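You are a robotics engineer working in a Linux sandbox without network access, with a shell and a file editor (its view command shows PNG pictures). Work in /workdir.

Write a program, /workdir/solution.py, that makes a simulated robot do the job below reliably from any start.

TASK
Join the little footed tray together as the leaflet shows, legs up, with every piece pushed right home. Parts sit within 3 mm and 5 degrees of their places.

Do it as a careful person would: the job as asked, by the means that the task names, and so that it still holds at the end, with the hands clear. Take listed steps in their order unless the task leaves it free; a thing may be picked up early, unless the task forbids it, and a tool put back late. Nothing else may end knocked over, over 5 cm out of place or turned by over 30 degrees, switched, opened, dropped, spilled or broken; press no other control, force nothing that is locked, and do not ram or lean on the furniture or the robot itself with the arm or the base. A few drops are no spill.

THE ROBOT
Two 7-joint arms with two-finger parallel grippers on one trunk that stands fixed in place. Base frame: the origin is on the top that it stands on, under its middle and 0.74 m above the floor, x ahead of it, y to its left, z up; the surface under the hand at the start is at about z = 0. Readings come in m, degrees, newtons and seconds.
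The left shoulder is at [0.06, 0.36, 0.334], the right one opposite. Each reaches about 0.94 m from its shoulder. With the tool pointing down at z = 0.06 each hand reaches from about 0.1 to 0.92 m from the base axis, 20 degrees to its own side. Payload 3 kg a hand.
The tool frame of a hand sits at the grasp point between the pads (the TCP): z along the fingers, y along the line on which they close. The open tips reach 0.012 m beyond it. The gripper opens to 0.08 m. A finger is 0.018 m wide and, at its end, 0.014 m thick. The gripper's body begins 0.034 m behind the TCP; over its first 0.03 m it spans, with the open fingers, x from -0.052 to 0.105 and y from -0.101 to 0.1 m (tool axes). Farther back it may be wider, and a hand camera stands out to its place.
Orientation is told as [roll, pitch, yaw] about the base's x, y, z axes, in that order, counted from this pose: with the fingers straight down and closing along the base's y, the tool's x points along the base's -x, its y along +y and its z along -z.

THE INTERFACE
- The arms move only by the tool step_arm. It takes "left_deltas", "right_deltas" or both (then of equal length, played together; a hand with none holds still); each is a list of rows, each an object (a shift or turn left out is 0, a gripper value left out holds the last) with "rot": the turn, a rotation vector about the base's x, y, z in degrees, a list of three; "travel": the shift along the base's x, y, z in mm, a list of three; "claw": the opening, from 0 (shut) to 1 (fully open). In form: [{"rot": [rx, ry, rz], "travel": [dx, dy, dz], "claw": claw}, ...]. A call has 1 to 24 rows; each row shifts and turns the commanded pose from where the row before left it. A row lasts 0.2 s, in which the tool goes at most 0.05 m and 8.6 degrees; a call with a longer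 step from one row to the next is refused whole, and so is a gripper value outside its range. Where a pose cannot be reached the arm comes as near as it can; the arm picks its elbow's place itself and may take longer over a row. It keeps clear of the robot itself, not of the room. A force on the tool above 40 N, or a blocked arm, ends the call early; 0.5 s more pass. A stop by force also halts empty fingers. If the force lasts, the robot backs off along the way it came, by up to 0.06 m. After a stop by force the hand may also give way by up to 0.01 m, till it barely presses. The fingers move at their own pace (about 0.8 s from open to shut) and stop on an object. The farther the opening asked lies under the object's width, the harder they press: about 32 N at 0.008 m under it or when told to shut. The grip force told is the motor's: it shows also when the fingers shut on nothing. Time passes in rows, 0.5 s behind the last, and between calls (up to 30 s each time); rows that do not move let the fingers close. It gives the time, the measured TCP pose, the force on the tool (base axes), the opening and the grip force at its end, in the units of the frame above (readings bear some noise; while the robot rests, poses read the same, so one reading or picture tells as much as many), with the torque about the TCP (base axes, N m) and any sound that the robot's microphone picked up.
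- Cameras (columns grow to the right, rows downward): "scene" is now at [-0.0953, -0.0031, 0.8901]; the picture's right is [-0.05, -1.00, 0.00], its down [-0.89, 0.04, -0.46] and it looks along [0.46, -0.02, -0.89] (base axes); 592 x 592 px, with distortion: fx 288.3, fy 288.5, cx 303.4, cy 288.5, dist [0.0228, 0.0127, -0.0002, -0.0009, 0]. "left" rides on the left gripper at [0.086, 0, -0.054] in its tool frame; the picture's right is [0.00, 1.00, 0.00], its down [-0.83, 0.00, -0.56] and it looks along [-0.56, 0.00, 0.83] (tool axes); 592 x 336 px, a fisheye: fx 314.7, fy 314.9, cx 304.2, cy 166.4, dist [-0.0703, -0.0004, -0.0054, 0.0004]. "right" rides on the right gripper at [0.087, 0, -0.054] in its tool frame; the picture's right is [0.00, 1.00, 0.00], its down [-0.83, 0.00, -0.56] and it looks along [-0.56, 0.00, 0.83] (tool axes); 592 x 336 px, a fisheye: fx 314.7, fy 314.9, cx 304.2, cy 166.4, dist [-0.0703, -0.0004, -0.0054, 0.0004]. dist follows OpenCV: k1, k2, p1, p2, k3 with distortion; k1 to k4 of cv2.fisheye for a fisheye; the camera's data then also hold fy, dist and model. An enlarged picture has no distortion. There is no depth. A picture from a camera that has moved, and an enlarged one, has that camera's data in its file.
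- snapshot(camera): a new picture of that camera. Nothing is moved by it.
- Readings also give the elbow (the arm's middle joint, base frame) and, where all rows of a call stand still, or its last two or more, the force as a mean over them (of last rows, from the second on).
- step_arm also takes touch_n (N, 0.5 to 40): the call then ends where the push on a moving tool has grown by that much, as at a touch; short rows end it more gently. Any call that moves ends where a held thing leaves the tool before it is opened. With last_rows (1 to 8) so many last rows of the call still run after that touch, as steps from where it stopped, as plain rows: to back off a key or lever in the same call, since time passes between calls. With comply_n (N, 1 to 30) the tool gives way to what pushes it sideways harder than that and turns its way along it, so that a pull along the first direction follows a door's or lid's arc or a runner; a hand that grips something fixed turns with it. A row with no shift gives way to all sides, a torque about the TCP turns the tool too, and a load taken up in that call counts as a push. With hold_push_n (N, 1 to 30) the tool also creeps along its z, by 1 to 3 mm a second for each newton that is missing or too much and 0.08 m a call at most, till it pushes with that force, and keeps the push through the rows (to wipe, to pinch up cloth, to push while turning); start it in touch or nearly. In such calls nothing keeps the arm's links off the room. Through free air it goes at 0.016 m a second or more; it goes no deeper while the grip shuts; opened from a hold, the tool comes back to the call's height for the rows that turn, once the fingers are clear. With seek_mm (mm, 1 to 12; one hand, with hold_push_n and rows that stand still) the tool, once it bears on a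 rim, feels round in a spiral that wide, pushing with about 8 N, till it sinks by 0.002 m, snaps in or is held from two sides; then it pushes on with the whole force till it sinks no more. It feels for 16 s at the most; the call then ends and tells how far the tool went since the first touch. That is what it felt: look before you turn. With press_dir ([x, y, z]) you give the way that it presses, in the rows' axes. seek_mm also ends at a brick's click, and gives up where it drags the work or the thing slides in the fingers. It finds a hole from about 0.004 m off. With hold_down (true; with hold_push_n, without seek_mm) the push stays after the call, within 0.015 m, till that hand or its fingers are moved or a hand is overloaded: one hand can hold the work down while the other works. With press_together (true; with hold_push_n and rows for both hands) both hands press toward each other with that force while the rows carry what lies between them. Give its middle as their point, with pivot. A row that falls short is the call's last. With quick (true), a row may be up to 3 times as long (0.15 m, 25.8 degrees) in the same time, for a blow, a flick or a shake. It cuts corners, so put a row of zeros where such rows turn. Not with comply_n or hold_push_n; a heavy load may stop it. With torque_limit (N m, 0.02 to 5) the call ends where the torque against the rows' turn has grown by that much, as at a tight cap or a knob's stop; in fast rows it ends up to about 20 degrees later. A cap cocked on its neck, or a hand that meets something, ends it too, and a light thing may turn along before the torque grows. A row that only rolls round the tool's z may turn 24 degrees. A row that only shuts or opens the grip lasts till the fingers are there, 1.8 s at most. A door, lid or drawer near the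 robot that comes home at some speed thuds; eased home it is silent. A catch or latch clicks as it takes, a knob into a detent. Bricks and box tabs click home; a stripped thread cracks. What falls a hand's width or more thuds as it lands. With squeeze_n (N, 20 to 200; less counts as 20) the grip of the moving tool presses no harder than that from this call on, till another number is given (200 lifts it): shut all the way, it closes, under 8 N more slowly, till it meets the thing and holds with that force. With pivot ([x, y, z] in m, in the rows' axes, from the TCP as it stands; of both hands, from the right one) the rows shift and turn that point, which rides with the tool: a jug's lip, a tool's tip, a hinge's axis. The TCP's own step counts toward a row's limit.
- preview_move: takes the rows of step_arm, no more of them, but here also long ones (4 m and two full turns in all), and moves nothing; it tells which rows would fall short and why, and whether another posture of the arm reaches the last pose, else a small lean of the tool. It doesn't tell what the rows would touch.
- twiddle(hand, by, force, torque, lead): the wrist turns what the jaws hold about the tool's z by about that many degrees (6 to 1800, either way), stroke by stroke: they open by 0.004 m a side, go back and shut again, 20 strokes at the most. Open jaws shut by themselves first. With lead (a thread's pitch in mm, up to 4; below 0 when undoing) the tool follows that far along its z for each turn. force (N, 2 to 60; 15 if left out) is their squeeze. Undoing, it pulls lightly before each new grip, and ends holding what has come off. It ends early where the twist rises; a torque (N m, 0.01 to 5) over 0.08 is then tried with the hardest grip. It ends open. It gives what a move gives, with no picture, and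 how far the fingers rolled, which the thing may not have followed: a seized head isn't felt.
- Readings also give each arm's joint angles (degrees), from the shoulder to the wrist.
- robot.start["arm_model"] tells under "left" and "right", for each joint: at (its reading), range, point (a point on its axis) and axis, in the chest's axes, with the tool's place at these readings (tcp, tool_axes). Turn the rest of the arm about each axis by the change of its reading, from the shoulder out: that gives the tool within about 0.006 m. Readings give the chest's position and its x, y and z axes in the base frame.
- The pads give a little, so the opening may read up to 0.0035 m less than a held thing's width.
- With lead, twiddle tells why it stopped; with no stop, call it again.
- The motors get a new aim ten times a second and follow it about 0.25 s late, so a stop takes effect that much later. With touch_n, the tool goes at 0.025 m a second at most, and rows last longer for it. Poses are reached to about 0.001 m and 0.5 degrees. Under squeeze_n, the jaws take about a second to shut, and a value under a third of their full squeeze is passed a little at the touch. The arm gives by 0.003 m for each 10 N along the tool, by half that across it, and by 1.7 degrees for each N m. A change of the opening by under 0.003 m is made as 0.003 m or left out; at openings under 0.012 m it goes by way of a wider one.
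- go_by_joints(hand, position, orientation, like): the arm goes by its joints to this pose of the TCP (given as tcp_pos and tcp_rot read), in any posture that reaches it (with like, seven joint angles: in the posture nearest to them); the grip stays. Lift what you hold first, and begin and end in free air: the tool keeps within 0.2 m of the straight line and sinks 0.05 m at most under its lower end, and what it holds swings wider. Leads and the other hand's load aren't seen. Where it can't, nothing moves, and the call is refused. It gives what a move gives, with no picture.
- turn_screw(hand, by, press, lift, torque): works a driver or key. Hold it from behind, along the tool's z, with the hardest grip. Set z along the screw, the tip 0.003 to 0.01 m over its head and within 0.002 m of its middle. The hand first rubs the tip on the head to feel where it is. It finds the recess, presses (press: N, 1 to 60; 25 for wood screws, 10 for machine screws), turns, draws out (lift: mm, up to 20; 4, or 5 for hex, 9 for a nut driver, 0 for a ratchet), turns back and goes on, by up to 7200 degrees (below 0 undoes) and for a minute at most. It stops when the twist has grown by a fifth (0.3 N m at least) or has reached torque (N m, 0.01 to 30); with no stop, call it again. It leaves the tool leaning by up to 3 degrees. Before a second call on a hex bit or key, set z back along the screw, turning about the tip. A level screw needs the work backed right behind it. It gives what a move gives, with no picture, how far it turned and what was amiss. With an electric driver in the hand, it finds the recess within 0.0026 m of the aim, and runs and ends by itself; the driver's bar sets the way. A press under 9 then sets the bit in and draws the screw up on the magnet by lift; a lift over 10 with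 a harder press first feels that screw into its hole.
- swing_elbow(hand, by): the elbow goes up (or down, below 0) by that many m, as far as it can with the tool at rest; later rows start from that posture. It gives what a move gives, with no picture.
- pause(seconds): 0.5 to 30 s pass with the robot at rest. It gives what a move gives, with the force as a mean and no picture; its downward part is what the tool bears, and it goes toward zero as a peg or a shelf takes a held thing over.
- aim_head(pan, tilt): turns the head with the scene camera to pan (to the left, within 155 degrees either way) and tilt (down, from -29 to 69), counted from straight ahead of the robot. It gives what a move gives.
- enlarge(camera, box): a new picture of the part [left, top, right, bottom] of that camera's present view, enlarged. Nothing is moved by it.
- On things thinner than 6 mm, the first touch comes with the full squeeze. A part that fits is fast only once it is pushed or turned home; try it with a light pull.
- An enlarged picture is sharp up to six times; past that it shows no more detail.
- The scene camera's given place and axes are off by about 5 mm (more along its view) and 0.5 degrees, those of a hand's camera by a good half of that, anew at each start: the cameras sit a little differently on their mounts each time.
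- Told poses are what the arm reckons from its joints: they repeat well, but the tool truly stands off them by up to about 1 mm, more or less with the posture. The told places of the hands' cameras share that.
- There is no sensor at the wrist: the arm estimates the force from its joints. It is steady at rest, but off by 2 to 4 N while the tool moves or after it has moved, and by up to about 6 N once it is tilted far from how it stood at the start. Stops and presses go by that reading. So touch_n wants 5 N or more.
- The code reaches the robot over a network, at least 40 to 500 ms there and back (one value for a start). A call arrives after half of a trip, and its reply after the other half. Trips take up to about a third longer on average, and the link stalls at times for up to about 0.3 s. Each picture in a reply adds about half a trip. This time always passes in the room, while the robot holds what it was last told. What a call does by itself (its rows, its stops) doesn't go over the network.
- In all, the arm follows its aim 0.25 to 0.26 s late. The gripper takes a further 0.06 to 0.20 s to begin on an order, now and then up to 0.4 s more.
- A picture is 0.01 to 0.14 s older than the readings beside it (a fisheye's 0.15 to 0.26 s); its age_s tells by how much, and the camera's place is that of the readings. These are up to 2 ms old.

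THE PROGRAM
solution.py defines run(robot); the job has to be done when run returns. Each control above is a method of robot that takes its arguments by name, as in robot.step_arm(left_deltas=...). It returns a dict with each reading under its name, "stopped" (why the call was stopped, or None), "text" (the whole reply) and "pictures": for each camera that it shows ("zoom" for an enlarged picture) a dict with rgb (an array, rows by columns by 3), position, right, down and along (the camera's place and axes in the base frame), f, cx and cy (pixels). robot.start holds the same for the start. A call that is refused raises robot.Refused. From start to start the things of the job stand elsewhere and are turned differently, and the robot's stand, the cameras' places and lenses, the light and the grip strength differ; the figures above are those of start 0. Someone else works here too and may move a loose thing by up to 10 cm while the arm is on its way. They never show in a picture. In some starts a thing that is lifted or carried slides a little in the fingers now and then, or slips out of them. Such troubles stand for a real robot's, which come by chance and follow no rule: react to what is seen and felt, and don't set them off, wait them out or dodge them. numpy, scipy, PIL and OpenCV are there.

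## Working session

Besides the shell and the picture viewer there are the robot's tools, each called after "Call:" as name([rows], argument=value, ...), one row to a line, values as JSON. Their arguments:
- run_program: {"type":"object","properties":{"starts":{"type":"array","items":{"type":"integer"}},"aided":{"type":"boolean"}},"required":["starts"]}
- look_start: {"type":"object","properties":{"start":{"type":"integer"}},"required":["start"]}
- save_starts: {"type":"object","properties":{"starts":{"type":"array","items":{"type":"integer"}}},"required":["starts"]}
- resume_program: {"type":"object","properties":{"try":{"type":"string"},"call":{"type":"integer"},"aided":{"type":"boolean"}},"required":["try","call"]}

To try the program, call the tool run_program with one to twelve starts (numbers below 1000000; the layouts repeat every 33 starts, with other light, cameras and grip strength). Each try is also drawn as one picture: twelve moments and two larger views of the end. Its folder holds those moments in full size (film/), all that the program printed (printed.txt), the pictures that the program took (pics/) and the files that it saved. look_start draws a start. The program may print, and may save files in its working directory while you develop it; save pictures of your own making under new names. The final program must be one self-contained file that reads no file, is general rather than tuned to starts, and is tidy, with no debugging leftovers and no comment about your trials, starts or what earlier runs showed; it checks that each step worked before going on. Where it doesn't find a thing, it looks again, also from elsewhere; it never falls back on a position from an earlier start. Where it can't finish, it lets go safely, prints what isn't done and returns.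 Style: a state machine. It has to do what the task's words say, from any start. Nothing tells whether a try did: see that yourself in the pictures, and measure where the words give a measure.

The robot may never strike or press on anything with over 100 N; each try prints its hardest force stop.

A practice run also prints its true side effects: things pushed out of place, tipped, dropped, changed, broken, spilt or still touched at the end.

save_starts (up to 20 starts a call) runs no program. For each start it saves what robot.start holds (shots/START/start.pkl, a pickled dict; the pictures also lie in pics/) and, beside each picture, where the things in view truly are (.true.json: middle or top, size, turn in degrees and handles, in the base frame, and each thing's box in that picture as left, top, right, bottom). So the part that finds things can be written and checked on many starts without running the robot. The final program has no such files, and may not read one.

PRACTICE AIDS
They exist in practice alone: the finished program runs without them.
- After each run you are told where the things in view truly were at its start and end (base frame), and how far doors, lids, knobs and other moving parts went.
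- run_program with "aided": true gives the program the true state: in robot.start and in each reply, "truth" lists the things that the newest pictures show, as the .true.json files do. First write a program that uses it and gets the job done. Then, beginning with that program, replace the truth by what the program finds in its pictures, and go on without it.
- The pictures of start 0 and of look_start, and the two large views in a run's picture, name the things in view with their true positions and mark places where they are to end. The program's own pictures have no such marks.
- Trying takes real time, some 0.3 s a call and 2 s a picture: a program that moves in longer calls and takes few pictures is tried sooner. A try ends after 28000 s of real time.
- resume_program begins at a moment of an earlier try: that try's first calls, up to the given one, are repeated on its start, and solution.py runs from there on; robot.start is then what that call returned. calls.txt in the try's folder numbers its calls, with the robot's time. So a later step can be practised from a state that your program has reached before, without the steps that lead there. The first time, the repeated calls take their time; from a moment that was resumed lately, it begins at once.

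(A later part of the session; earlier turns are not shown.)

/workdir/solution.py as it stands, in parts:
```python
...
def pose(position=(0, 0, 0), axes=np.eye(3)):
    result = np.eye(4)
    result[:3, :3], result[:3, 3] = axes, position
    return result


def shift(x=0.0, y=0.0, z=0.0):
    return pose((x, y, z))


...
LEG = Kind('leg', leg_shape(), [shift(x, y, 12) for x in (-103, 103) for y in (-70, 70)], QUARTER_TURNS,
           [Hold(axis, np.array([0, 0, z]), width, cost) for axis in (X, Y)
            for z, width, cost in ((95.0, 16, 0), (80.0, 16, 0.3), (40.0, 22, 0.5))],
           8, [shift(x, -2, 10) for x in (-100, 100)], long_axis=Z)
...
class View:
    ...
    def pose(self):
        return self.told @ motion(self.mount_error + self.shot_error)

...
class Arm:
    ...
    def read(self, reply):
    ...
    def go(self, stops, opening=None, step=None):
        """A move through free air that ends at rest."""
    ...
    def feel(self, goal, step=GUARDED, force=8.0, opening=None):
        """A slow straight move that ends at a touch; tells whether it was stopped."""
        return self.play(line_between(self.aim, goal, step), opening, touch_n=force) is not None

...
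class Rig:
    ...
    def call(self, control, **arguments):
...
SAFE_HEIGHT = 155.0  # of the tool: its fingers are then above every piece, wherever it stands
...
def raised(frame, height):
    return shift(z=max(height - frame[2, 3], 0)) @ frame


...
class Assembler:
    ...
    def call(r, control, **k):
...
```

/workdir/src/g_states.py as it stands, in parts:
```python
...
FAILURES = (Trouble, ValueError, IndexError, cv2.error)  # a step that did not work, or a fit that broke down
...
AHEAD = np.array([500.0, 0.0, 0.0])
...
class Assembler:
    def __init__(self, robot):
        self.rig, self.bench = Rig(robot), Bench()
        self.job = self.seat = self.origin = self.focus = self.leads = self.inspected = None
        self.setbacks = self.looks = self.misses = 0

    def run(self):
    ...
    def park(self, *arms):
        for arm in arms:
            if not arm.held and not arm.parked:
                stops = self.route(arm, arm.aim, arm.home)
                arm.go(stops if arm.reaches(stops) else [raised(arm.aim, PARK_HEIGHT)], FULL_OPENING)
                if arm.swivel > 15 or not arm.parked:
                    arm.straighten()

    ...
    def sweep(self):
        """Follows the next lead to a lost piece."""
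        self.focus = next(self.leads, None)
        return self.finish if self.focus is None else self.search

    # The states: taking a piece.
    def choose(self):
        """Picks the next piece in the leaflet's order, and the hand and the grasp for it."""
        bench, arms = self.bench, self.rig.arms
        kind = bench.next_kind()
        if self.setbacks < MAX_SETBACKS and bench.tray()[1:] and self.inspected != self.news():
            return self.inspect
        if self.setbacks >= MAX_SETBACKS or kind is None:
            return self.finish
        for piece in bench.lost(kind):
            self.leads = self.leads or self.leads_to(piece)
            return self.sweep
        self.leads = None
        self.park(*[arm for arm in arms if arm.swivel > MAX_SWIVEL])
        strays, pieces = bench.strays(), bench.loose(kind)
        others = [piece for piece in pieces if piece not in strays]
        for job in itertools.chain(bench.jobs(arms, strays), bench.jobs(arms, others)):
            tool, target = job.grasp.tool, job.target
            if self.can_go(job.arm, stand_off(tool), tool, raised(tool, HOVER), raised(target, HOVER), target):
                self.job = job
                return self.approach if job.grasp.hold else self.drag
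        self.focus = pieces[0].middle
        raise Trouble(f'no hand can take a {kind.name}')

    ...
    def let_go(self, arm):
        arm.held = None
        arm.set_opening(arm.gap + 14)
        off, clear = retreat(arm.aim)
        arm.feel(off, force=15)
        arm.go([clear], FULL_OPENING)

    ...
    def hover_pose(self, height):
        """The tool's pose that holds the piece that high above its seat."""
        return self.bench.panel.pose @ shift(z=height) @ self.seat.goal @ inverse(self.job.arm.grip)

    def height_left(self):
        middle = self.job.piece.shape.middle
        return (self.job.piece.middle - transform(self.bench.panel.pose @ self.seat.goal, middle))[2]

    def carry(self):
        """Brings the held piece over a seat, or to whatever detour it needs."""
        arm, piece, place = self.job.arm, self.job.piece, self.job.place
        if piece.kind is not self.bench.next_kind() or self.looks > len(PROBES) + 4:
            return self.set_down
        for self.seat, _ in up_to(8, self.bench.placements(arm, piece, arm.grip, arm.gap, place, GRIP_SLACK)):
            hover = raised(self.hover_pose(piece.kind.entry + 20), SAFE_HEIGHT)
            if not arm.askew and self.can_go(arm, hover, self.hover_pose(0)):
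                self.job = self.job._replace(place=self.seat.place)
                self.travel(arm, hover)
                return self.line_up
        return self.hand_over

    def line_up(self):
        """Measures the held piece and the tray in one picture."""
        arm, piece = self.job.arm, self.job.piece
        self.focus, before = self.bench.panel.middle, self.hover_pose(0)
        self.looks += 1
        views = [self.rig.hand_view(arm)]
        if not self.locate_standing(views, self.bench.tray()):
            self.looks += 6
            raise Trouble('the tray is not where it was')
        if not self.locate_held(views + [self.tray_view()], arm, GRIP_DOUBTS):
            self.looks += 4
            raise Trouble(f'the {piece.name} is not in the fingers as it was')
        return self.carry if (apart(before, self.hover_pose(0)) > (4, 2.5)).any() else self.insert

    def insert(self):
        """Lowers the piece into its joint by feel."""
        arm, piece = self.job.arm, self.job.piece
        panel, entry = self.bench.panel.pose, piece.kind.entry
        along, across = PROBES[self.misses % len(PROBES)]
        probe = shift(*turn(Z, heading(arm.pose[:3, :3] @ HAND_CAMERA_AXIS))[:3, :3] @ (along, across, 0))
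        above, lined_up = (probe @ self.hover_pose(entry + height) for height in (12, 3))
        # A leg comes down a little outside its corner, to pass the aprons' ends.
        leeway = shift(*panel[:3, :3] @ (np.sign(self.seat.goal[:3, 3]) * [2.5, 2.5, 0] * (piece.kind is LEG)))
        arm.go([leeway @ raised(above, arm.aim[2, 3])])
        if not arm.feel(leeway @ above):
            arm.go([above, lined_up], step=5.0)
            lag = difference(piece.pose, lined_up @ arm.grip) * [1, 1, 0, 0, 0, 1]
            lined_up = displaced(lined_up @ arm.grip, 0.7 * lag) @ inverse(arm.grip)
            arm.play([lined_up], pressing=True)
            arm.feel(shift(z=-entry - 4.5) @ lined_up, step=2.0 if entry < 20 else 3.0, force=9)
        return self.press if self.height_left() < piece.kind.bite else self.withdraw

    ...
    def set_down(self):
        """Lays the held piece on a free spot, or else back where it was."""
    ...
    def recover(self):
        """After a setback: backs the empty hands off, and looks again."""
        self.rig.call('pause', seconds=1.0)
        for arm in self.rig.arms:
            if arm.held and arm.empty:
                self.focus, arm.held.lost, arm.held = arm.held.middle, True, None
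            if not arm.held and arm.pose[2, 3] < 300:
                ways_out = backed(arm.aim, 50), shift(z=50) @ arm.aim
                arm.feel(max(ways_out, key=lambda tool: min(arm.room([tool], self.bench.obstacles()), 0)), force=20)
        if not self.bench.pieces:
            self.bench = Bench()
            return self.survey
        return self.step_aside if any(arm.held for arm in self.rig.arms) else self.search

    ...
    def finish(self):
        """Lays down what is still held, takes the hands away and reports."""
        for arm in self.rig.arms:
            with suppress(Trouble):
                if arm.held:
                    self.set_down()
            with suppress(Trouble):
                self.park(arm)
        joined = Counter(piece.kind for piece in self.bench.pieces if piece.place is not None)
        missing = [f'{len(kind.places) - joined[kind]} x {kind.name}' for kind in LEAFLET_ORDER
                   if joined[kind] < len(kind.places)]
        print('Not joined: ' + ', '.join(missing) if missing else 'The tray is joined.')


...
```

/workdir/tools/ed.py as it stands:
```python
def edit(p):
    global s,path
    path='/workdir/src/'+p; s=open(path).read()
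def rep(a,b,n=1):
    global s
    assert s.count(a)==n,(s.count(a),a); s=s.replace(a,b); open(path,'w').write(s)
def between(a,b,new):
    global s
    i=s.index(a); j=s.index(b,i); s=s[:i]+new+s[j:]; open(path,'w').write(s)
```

Call:
run_program(starts=[58,59,60,61,62,63], aided=true)

```text
start 58: the program ran to its end; ended at 1030 s after 578 calls; force stops 0; side effects: none; picture: runs/030_start58/film.png
truly, at the start (base frame, m): footed tray panel middle [0.52, 0.04, 0.01], turned 90.0 degrees; square leg middle [0.562, -0.155, 0.07], turned 94.0 degrees; square leg middle [0.548, 0.246, 0.07], turned 86.0 degrees; square leg middle [0.575, -0.355, 0.07], turned 94.0 degrees; square leg middle [0.56, 0.446, 0.07], turned 86.0 degrees; long apron middle [0.622, -0.251, 0.028], turned 94.0 degrees; short apron middle [0.678, -0.247, 0.028], turned 94.0 degrees; long stretcher middle [0.512, -0.259, 0.022], turned 94.0 degrees; foot runner middle [0.465, -0.345, 0.02], turned 92.0 degrees; long apron middle [0.607, 0.342, 0.028], turned 86.0 degrees; short apron middle [0.664, 0.339, 0.028], turned 86.0 degrees; long stretcher middle [0.497, 0.349, 0.022], turned 86.0 degrees; foot runner middle [0.436, 0.353, 0.023], turned 86.0 degrees; first footed tray board middle [0.567, -0.255, 0.009], turned 94.0 degrees; second footed tray board middle [0.552, 0.346, 0.009], turned 86.0 degrees; footed tray leaflet middle [0.212, 0.057, 0.133], turned 81.0 degrees
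truly, at the end (base frame, m): footed tray panel middle [0.521, 0.039, 0.01], turned 90.0 degrees; square leg middle [0.451, -0.064, 0.072], turned 90.0 degrees; square leg middle [0.45, 0.142, 0.072], turned 90.0 degrees; square leg middle [0.591, -0.063, 0.072], turned 90.0 degrees; square leg middle [0.59, 0.143, 0.072], turned 90.0 degrees; long apron middle [0.591, 0.04, 0.032], turned 90.0 degrees; short apron middle [0.521, -0.063, 0.032], turned 0.0 degrees; long stretcher middle [0.591, 0.04, 0.081], turned 90.0 degrees; foot runner middle [0.522, -0.064, 0.127], turned 0.0 degrees; long apron middle [0.451, 0.039, 0.032], turned 90.0 degrees; short apron middle [0.52, 0.142, 0.032], turned -179.0 degrees; long stretcher middle [0.451, 0.039, 0.081], turned 90.0 degrees; foot runner middle [0.521, 0.143, 0.127], turned -180.0 degrees
Setback: STALE panel 3 52 170 14
Setback: the left arm fell short.
Setback: the left arm fell short.
Setback: STALE panel 7 42 38 -4
Setback: STALE panel 8 74 167 -12
The tray is joined.

start 59: the program ran to its end; ended at 1094 s after 616 calls; force stops 0; side effects: none; picture: runs/030_start59/film.png
truly, at the start (base frame, m): footed tray panel middle [0.521, 0.027, 0.01], turned 8.0 degrees; square leg middle [0.567, -0.148, 0.07], turned 89.0 degrees; square leg middle [0.564, 0.245, 0.07], turned 93.0 degrees; square leg middle [0.563, -0.348, 0.07], turned 89.0 degrees; square leg middle [0.553, 0.445, 0.07], turned 93.0 degrees; long apron middle [0.618, -0.25, 0.028], turned 89.0 degrees; short apron middle [0.675, -0.251, 0.028], turned 89.0 degrees; long stretcher middle [0.508, -0.247, 0.022], turned 89.0 degrees; foot runner middle [0.425, -0.367, 0.016], turned -116.0 degrees; long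 apron middle [0.611, 0.348, 0.028], turned 93.0 degrees; short apron middle [0.668, 0.351, 0.028], turned 93.0 degrees; long stretcher middle [0.501, 0.342, 0.022], turned 93.0 degrees; foot runner middle [0.431, 0.383, 0.023], turned -74.0 degrees; first footed tray board middle [0.563, -0.248, 0.009], turned 89.0 degrees; second footed tray board middle [0.556, 0.345, 0.009], turned 93.0 degrees; footed tray leaflet middle [0.209, 0.073, 0.133], turned 92.0 degrees
truly, at the end (base frame, m): footed tray panel middle [0.521, 0.027, 0.01], turned 8.0 degrees; square leg middle [0.633, -0.028, 0.072], turned 98.0 degrees; square leg middle [0.409, 0.081, 0.072], turned 98.0 degrees; square leg middle [0.429, -0.057, 0.072], turned 98.0 degrees; square leg middle [0.613, 0.111, 0.072], turned 99.0 degrees; long apron middle [0.511, 0.096, 0.032], turned 8.0 degrees; short apron middle [0.623, 0.042, 0.032], turned 98.0 degrees; long stretcher middle [0.531, -0.043, 0.081], turned 8.0 degrees; foot runner middle [0.419, 0.012, 0.127], turned -82.0 degrees; long apron middle [0.53, -0.042, 0.032], turned -172.0 degrees; short apron middle [0.419, 0.012, 0.032], turned 98.0 degrees; long stretcher middle [0.511, 0.096, 0.081], turned -172.0 degrees; foot runner middle [0.623, 0.042, 0.127], turned -82.0 degrees
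Setback: STALE panel 1 78 2 5
Setback: STALE panel 2 68 333 -10
Setback: the left arm was stopped: stopped in row 4 (left hand): the held thing left the t
Setback: STALE panel 3 58 113 -15
Setback: the right arm was stopped: stopped in row 3 (right hand): the held thing left the
The tray is joined.

start 60: the program ran to its end; ended at 1262 s after 698 calls; force stops 0; side effects: none; picture: runs/030_start60/film.png
truly, at the start (base frame, m): footed tray panel middle [0.492, 0.026, 0.01], turned 173.0 degrees; square leg middle [0.503, -0.176, 0.07], turned 92.0 degrees; square leg middle [0.503, 0.25, 0.07], turned 87.0 degrees; square leg middle [0.511, -0.376, 0.07], turned 92.0 degrees; square leg middle [0.515, 0.45, 0.07], turned 87.0 degrees; long apron middle [0.56, -0.273, 0.028], turned 92.0 degrees; short apron middle [0.617, -0.271, 0.028], turned 92.0 degrees; long stretcher middle [0.45, -0.278, 0.022], turned 92.0 degrees; foot runner middle [0.389, -0.281, 0.023], turned 92.0 degrees; long apron middle [0.562, 0.347, 0.028], turned 87.0 degrees; short apron middle [0.619, 0.343, 0.028], turned 87.0 degrees; long stretcher middle [0.452, 0.353, 0.022], turned 87.0 degrees; foot runner middle [0.391, 0.357, 0.023], turned 87.0 degrees; first footed tray board middle [0.505, -0.276, 0.009], turned 92.0 degrees; second footed tray board middle [0.507, 0.35, 0.009], turned 87.0 degrees
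truly, at the end (base frame, m): footed tray panel middle [0.492, 0.026, 0.01], turned 173.0 degrees; square leg middle [0.602, 0.084, 0.072], turned 83.0 degrees; square leg middle [0.381, -0.031, 0.072], turned 83.0 degrees; square leg middle [0.586, -0.056, 0.072], turned 83.0 degrees; square leg middle [0.398, 0.108, 0.072], turned 83.0 degrees; long apron middle [0.484, -0.043, 0.032], turned -7.0 degrees; short apron middle [0.594, 0.014, 0.032], turned 83.0 degrees; long stretcher middle [0.484, -0.044, 0.081], turned 173.0 degrees; foot runner middle [0.39, 0.038, 0.127], turned 83.0 degrees; long apron middle [0.5, 0.095, 0.032], turned 173.0 degrees; short apron middle [0.389, 0.038, 0.032], turned 83.0 degrees; long stretcher middle [0.5, 0.095, 0.081], turned 173.0 degrees; foot runner middle [0.594, 0.014, 0.127], turned 83.0 degrees
Setback: STALE panel 5 61 151 -5
Setback: STALE board 2 75 335 16
Setback: the stretcher is not where it was.
Setback: STALE panel 11 75 353 1
Setback: the foot runner is not where it was.
The tray is joined.

start 61: the program ran to its end; ended at 991 s after 538 calls; force stops 0; side effects: none; picture: runs/030_start61/film.png
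truly, at the start (base frame, m): footed tray panel middle [0.553, -0.066, 0.01], turned 8.0 degrees; square leg middle [0.566, -0.269, 0.07], turned 83.0 degrees; square leg middle [0.553, 0.135, 0.07], turned 89.0 degrees; square leg middle [0.541, -0.467, 0.07], turned 83.0 degrees; square leg middle [0.556, 0.335, 0.07], turned 89.0 degrees; long apron middle [0.606, -0.374, 0.028], turned 83.0 degrees; short apron middle [0.663, -0.382, 0.028], turned 83.0 degrees; long stretcher middle [0.497, -0.36, 0.022], turned 83.0 degrees; foot runner middle [0.421, -0.295, 0.015], turned 57.0 degrees; long apron middle [0.607, 0.234, 0.028], turned 89.0 degrees; short apron middle [0.664, 0.233, 0.028], turned 89.0 degrees; long stretcher middle [0.497, 0.235, 0.022], turned 89.0 degrees; foot runner middle [0.411, 0.322, 0.015], turned -106.0 degrees; first footed tray board middle [0.552, -0.367, 0.009], turned 83.0 degrees; second footed tray board middle [0.552, 0.235, 0.009], turned 89.0 degrees
truly, at the end (base frame, m): footed tray panel middle [0.554, -0.065, 0.01], turned 8.0 degrees; square leg middle [0.665, -0.121, 0.072], turned 97.0 degrees; square leg middle [0.443, -0.01, 0.072], turned 98.0 degrees; square leg middle [0.461, -0.149, 0.072], turned 98.0 degrees; square leg middle [0.647, 0.018, 0.072], turned 98.0 degrees; long apron middle [0.563, -0.135, 0.032], turned 8.0 degrees; short apron middle [0.656, -0.052, 0.032], turned 98.0 degrees; long stretcher middle [0.564, -0.135, 0.081], turned 8.0 degrees; foot runner middle [0.656, -0.052, 0.127], turned 98.0 degrees; long apron middle [0.545, 0.004, 0.032], turned -172.0 degrees; short apron middle [0.452, -0.079, 0.032], turned 98.0 degrees; long stretcher middle [0.545, 0.004, 0.081], turned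 8.0 degrees; foot runner middle [0.452, -0.079, 0.127], turned -82.0 degrees
Setback: STALE panel 8 98 2 -13
Setback: STALE panel 11 49 11 16
Setback: STALE panel 12 44 182 -16
The tray is joined.

start 62: the program ran to its end; ended at 954 s after 567 calls; force stops 0; side effects: none; picture: runs/030_start62/film.png
truly, at the start (base frame, m): footed tray panel middle [0.471, 0.028, 0.01], turned 80.0 degrees; square leg middle [0.485, -0.199, 0.07], turned 98.0 degrees; square leg middle [0.504, 0.246, 0.07], turned 92.0 degrees; square leg middle [0.514, -0.397, 0.07], turned 98.0 degrees; square leg middle [0.496, 0.445, 0.07], turned 92.0 degrees; long apron middle [0.552, -0.29, 0.028], turned 98.0 degrees; short apron middle [0.608, -0.282, 0.028], turned 98.0 degrees; long stretcher middle [0.443, -0.306, 0.022], turned 98.0 degrees; foot runner middle [0.39, -0.308, 0.023], turned -83.0 degrees; long apron middle [0.553, 0.348, 0.028], turned 92.0 degrees; short apron middle [0.61, 0.35, 0.028], turned 92.0 degrees; long stretcher middle [0.443, 0.343, 0.022], turned 92.0 degrees; foot runner middle [0.37, 0.332, 0.021], turned -73.0 degrees; first footed tray board middle [0.497, -0.298, 0.009], turned 98.0 degrees; second footed tray board middle [0.498, 0.345, 0.009], turned 92.0 degrees
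truly, at the end (base frame, m): footed tray panel middle [0.471, 0.028, 0.01], turned 80.0 degrees; square leg middle [0.385, -0.062, 0.072], turned 80.0 degrees; square leg middle [0.558, 0.118, 0.072], turned 80.0 degrees; square leg middle [0.523, -0.085, 0.072], turned 80.0 degrees; square leg middle [0.42, 0.142, 0.072], turned 80.0 degrees; long apron middle [0.541, 0.016, 0.032], turned 80.0 degrees; short apron middle [0.454, -0.073, 0.032], turned 170.0 degrees; long stretcher middle [0.541, 0.016, 0.081], turned 80.0 degrees; foot runner middle [0.454, -0.073, 0.127], turned -10.0 degrees; long apron middle [0.402, 0.04, 0.032], turned 80.0 degrees; short apron middle [0.489, 0.13, 0.032], turned 170.0 degrees; long stretcher middle [0.403, 0.04, 0.081], turned 80.0 degrees; foot runner middle [0.489, 0.13, 0.127], turned -10.0 degrees
Setback: STALE board 3 56 344 6
Setback: the leg is not where it was.
Setback: STALE panel 8 46 158 10
Setback: the tray is not where it was.
Setback: the stretcher is not where it was.
The tray is joined.

start 63: the program ran to its end; ended at 1030 s after 553 calls; force stops 0; side effects: none; picture: runs/030_start63/film.png
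truly, at the start (base frame, m): footed tray panel middle [0.58, 0.067, 0.01], turned -168.0 degrees; square leg middle [0.592, -0.121, 0.07], turned 88.0 degrees; square leg middle [0.554, 0.251, 0.07], turned 89.0 degrees; square leg middle [0.584, -0.32, 0.07], turned 88.0 degrees; square leg middle [0.556, 0.45, 0.07], turned 89.0 degrees; long apron middle [0.641, -0.222, 0.028], turned 88.0 degrees; short apron middle [0.698, -0.225, 0.028], turned 88.0 degrees; long stretcher middle [0.531, -0.218, 0.022], turned 88.0 degrees; foot runner middle [0.47, -0.216, 0.023], turned 88.0 degrees; long apron middle [0.608, 0.35, 0.028], turned 89.0 degrees; short apron middle [0.665, 0.349, 0.028], turned 89.0 degrees; long stretcher middle [0.498, 0.351, 0.022], turned 89.0 degrees; foot runner middle [0.4, 0.313, 0.012], turned 95.0 degrees; second footed tray board middle [0.553, 0.351, 0.009], turned 89.0 degrees; first footed tray board middle [0.586, -0.22, 0.009], turned 88.0 degrees
truly, at the end (base frame, m): footed tray panel middle [0.58, 0.067, 0.01], turned -168.0 degrees; square leg middle [0.696, 0.02, 0.072], turned 102.0 degrees; square leg middle [0.465, 0.114, 0.072], turned 102.0 degrees; square leg middle [0.494, -0.023, 0.072], turned 102.0 degrees; square leg middle [0.667, 0.157, 0.072], turned 102.0 degrees; long apron middle [0.595, -0.001, 0.032], turned 12.0 degrees; short apron middle [0.479, 0.045, 0.032], turned 102.0 degrees; long stretcher middle [0.595, -0.001, 0.081], turned 12.0 degrees; foot runner middle [0.681, 0.088, 0.127], turned 102.0 degrees; long apron middle [0.565, 0.135, 0.032], turned -168.0 degrees; short apron middle [0.681, 0.089, 0.032], turned 102.0 degrees; long stretcher middle [0.566, 0.135, 0.081], turned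 -168.0 degrees; foot runner middle [0.48, 0.045, 0.127], turned 102.0 degrees
Setback: STALE board 3 90 82 8
Setback: the leg is not where it was.
Setback: STALE panel 8 68 96 13
Setback: STALE board 2 90 338 -17
Setback: the stretcher is not where it was.
The tray is joined.
```

```bash
cd /workdir && grep -n -B14 -A6 "fell short" runs/030_start58/log.txt | grep -v "pic " | cut -c1-210 | head -70; grep -h "leant" runs/03*/printed.txt runs/029*/printed.txt
```

```text
468-   track leg 1 q 0.36 [-0.4  0.   1.4 -0.4 -4.6  0.2] sd 7.5
469-   track leg 1 q 0.22 [ 1.4 -1.   2.8 -0.2 -5.4 -0.2] sd 7.5
470-   track leg 1 q 0.22 [ 2.2 -0.9 -9.2 -0.2 -6.  -0.6] sd 7.5
471-   track leg 1 q 0.23 [ -5.    0.3  17.6   0.6 -10.1  -0.6] sd 7.5
472-   track leg 1 q 0.21 [-12.2   0.1  15.5  -0.1   1.6   0.2] sd 7.5
473-   track leg 1 q 0.21 [-9.4 -0.2  6.7  0.1 13.3  0.7] sd 7.5
474-   track leg 1 q 0.18 [-11.3   0.1  -6.7  -0.    8.3   0.1] sd 7.5
475-   track leg 1 q 0.12 [-13.    0.2  11.8   0.1  10.5   0.1] sd 7.5
476-   track leg 1 q 0.18 [ -5.   -0.3  13.8   0.2 -11.2  -0.4] sd 7.5
477-   track leg 1 q 0.20 [-9.4 -0.8  6.8  0.7  4.7 -0.4] sd 7.5
478-   track leg 1 q 0.29 [-12.5  -0.4  15.1   0.5   3.5  -0.7] sd 7.5
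479-   track leg 1 q 0.32 [-6.6 -0.2 24.5 -0.   6.1  0.7] sd 7.5
480-   track leg 1 q 0.38 [-6.2  0.8 11.7 -0.7  4.9  0.2] sd 7.5
481-[carry] t=510 cpu=41 
482:Setback: the left arm fell short.
483-[recover] t=517 cpu=41 
484-[step_aside] t=519 cpu=41 
485-    l [450.  141.7 200.1] [ -0.4  -0.7 -90. ] F[-0.6  0.8  0.2] gap 14.8 j[-6 -6 35] 
487-   track panel 6 q 0.78 [ 0.2 -0.5  0.2 -0.1 -0.  -0.1] sd 0.8
488-   track panel 6 q 0.78 [ 0.2 -0.5  0.2 -0.1 -0.  -0.1] sd 5.0
489-[carry] t=524 cpu=42 
490:Setback: the left arm fell short.
491-[recover] t=528 cpu=42 
492-[step_aside] t=530 cpu=42 
493-    l [449.7 142.3 200.7] [ -0.3  -0.9 -90.2] F[-1.8 -0.8 -0.8] gap 14.8 j[-4 -6 33] 
495-   track panel 6 q 0.78 [-0.2 -0.   0.2 -0.  -0.   0. ] sd 0.8
496-   track panel 6 q 0.78 [-0.3 -0.   0.2 -0.1 -0.  -0. ] sd 5.0
```

```bash
cd /workdir && sed -n '432,466p;496,540p' runs/030_start58/log.txt | cut -c1-170; grep -n "step_arm\|preview" runs/030_start58/calls.txt | awk '$0 ~ / 5(0[5-9]|1[0-9]|2[0-9])/' | head -20 | cut -c1-200
```

```text
    r [451.6 -62.9 140.5] [ 0.1  0.  90. ] F[-0.6  0.5 -0.6] gap 29.9 j[-4 12 40] 
   pic 52 right
   track panel 6 q 0.78 [-0.3  0.1  0.3 -0.   0.   0.1] sd 0.8
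   track panel 6 q 0.78 [-0.3  0.1  0.3 -0.   0.   0.1] sd 5.0
   pic 53 scene
   track leg 1 q 0.72 [-0.2 -0.  -0.1 -0.  -0.   0. ] sd 0.8
   track leg 1 q 0.72 [-0.  -0.1 -0.1 -0.6 -0.1  0. ] sd 3.0
   misfit leg xy 0.2 z -0.2..-0.2
Joined a leg.
[choose] t=484 cpu=39 
[approach] t=491 cpu=39 left leg cost 0.00 open 36 place 0
   pic 54 left
   track leg 1 q 0.71 [-0.  -0.1  0.2 -0.  -0.  -0. ] sd 0.8
   track leg 1 q 0.72 [-0.  -0.1  0.3 -0.1 -0.  -0.2] sd 5.0
[grasp] t=498 cpu=39 
    l [546.6 246.5 175. ] [ -0.1  -0.3 -93.3] F[-0.8 -0.4  0.4] gap 35.4 j[-12   7  25] 
    l [547.1 246.  104.7] [ -0.1  -0.3 -93.3] F[-1.4  0.   0.3] gap 35.4 j[-13  17  24] 
    l [547.1 246.  104.7] [ -0.1  -0.3 -93.3] F[-1.4  0.1  0.4] gap 15.9 j[-13  17  24] 
    l [546.8 245.5 125.2] [  0.   -0.3 -93.3] F[-1.8  0.7  0.6] gap 15.9 j[-14  14  26] 
[carry] t=506 cpu=39 
[line_up] t=509 cpu=39 
   pic 55 left
   track panel 6 q 0.69 [-0.3 -0.7  0.3  0.1  0.  -0. ] sd 0.8
   track panel 6 q 0.69 [-0.3 -0.7  0.3  0.1  0.1 -0. ] sd 5.0
   pic 56 scene
   track leg 1 q 0.25 [-0.1  0.   0.2 -0.  -0.   0. ] sd 0.5
   track leg 1 q 0.22 [-4.5 -0.3  5.4  0.   8.3 -0. ] sd 5.0
   track leg 1 q 0.68 [ 0.1 -0.1 20.2 -0.2  0.4 -0.2] sd 7.5
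   track leg 1 q 0.68 [-0.2 -0.1  8.3 -0.2  0.4 -0.1] sd 7.5
   track leg 1 q 0.67 [ 0.2 -0.1 20.1 -0.2 15.3 -0.3] sd 7.5
   track leg 1 q 0.65 [-1.3 -0.2  7.8 -0.2 12.9  0.1] sd 7.5
   track leg 1 q 0.45 [ 2.4 -0.  20.  -0.1 -4.8  0.1] sd 7.5
   track leg 1 q 0.67 [  3.2  -0.2   8.5  -0.2 -14.7  -0.1] sd 7.5
   track leg 1 q 0.36 [-0.1 -0.2 14.5 -0.1  8.6  0.1] sd 7.5
   track leg 1 q 0.36 [-4.1 -0.2  4.5 -0.2  9.   0.1] sd 7.5
   track panel 6 q 0.78 [-0.3 -0.   0.2 -0.1 -0.  -0. ] sd 5.0
[carry] t=535 cpu=42 
[line_up] t=538 cpu=42 
   pic 59 left
   track panel 6 q 0.75 [0.  0.5 0.2 0.1 0.  0.1] sd 0.8
   track panel 6 q 0.75 [0.  0.5 0.3 0.1 0.  0.1] sd 5.0
   pic 60 scene
   track leg 1 q 0.43 [-0.2  0.1 -0.1  0.1 -0.   0. ] sd 0.5
   track leg 1 q 0.69 [ 0.1  0.2 -1.5  1.6 -0.4  0.1] sd 5.0
[insert] t=539 cpu=42 
    l [447.3 144.6 154.2] [  1.3  -0.4 -89.5] F[-0.4  0.7  0.1] gap 14.8 j[-3  1 32] 
      off [-2.78, 2.57, 28.64, -0.1, 0.1, 0.31] view -88
    l [447.2 144.5 145.3] [  1.3  -0.4 -89.5] F[-0.9 -0.6  0.1] gap 14.8 j[-3  2 32] 
      off [-2.88, 2.47, 19.74, -0.1, 0.1, 0.31] view -88
    l [450.1 141.8 136.4] [  1.3  -0.4 -89.5] F[-1.8 -0.9  0.3] gap 14.8 j[-3  4 31] 
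      off [0.02, -0.23, 10.84, -0.1, 0.1, 0.31] view -88
    l [450.1 141.8 136.3] [  1.3  -0.4 -90. ] F[-1.6 -0.9  0.3] gap 14.8 j[-3  5 31] 
      off [0.02, -0.23, 10.74, -0.1, 0.1, -0.19] view -88
    l [450.7 141.8 125.8] [  1.2  -0.2 -90. ] F[-3.5 -0.3  6.9] gap 14.8 j[-9  7 37] 
      off [0.42, 0.17, 0.24, 0.1, 0.2, -0.19] view -88
   height left 0.2
[press] t=548 cpu=42 
[release] t=549 cpu=42 
    l [449.7 142.1 159.1] [  1.2  -0.4 -90. ] F[-2.7 -0.9  0.6] gap 28.7 j[-10   0  39] 
   pic 61 left
   track panel 7 q 0.73 [ 0.  -0.1 -0.1  0.1  0.1 -0.1] sd 0.8
   track panel 7 q 0.73 [ 0.  -0.1 -0.   0.1  0.1 -0.1] sd 5.0
   pic 62 scene
   track leg 1 q 0.68 [-0.1 -0.  -0.1  0.   0.   0. ] sd 0.8
   track leg 1 q 0.68 [-0.  -0.1 -0.1  0.1  0.1  0. ] sd 3.0
   misfit leg xy 0.1 z -0.1..-0.1
Joined a leg.
[choose] t=557 cpu=43 
[inspect] t=557 cpu=43 
   pic 63 left
   pic 64 left
   pic 65 left
   track panel 7 q 0.71 [-0.3  0.3  0.1  0.1  0.1  0. ] sd 0.8
   track panel 7 q 0.71 [-0.3  0.3  0.1  0.1  0.1  0. ] sd 5.0
   track board 1 q 0.85 [-0.1  0.  -0.1  0.  -0.   0. ] sd 0.8
   track board 1 q 0.85 [-0.2  0.  -0.1  0.  -0.   0. ] sd 5.0
   track board 1 q 0.88 [-0.2  0.1 -0.  -0.   0.  -0. ] sd 0.8
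   track board 1 q 0.88 [-0.2  0.1 -0.  -0.   0.  -0. ] sd 5.0
   track long apron 1 q 0.67 [-0.2 -0.   0.1 -0.  -0.   0. ] sd 0.8
   track long apron 1 q 0.67 [-0.2 -0.   0.1 -0.  -0.1  0. ] sd 3.0
274:274 506.3 s step_arm
275:275 506.5 s preview_move
276:276 509.3 s step_arm
280:280 513.5 s preview_move
281:281 515.7 s step_arm
282:282 517.0 s step_arm
284:284 521.4 s step_arm
285:285 523.6 s step_arm
287:287 524.4 s preview_move
288:288 527.0 s step_arm
289:289 528.3 s step_arm
```

```bash
cd /workdir && cat > /tmp/e1.py <<'EOF'
exec(open('/workdir/tools/ed.py').read())
edit('g_states.py')
rep('''        self.job = self.seat = self.origin = self.focus = self.leads = self.inspected = None
        self.setbacks = self.looks = self.misses = 0
''','''        self.job = self.seat = self.origin = None  # the piece in hand: its job, its seat, where it lay
        self.looks = self.misses = 0  # how much looking it has cost, and how often it missed its joint
        self.focus = AHEAD  # the spot to look at after a setback
        self.leads = None  # the spots still to be searched for a lost piece
        self.inspected = None  # the news at the last look at the whole tray
        self.setbacks = 0
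''')
rep('''    def height_left(self):
''','''    def leeway(self):
        """The shift by which a leg comes down outside its corner, to pass the aprons' ends."""
        outward = np.sign(self.seat.goal[:3, 3]) * [2.5, 2.5, 0] * (self.job.piece.kind is LEG)
        return shift(*self.bench.panel.pose[:3, :3] @ outward)

    def height_left(self):
''')
rep('''            hover = raised(self.hover_pose(piece.kind.entry + 20), SAFE_HEIGHT)
''','''            hover = self.leeway() @ raised(self.hover_pose(piece.kind.entry + 20), SAFE_HEIGHT)
''')
rep('''        arm, piece = self.job.arm, self.job.piece
        panel, entry = self.bench.panel.pose, piece.kind.entry
''','''        arm, piece, entry = self.job.arm, self.job.piece, self.job.piece.kind.entry
''')
rep('''        # A leg comes down a little outside its corner, to pass the aprons' ends.
        leeway = shift(*panel[:3, :3] @ (np.sign(self.seat.goal[:3, 3]) * [2.5, 2.5, 0] * (piece.kind is LEG)))
        arm.go([leeway @ raised(above, arm.aim[2, 3])])
        if not arm.feel(leeway @ above):
''','''        arm.go([self.leeway() @ raised(above, arm.aim[2, 3])])
        if not arm.feel(self.leeway() @ above):
''')
rep('''        self.rig.call('pause', seconds=1.0)
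''','''        self.leads = None
        self.rig.call('pause', seconds=1.0)
''')
rep('''        self.focus = next(self.leads, None)
        return self.finish if self.focus is None else self.search
''','''        for self.focus in self.leads:
            return self.search
        return self.finish
''')
rep('''            with suppress(Trouble):
                if arm.held:
                    self.set_down()
            with suppress(Trouble):
                self.park(arm)
''','''            with suppress(*FAILURES):
                if arm.held:
                    self.set_down()
            with suppress(*FAILURES):
                if arm.held:
                    arm.feel(shift(z=-arm.aim[2, 3]) @ arm.aim, force=6)
                    self.let_go(arm)
                self.park(arm)
''')
EOF
python /tmp/e1.py && ./build.sh final && awk 'length>120{print FNR": "length}' solution.py; grep -n -i "start\b.*[0-9]\|trial\|debug\|open(\|pickle\|truth\|TODO" solution.py | grep -i "#\|\"\"\"\|open(\|pickle\|truth" ; cp solution.py /tmp/final_a.py; cp -r src src_v7
```

```text
2052 solution.py
```

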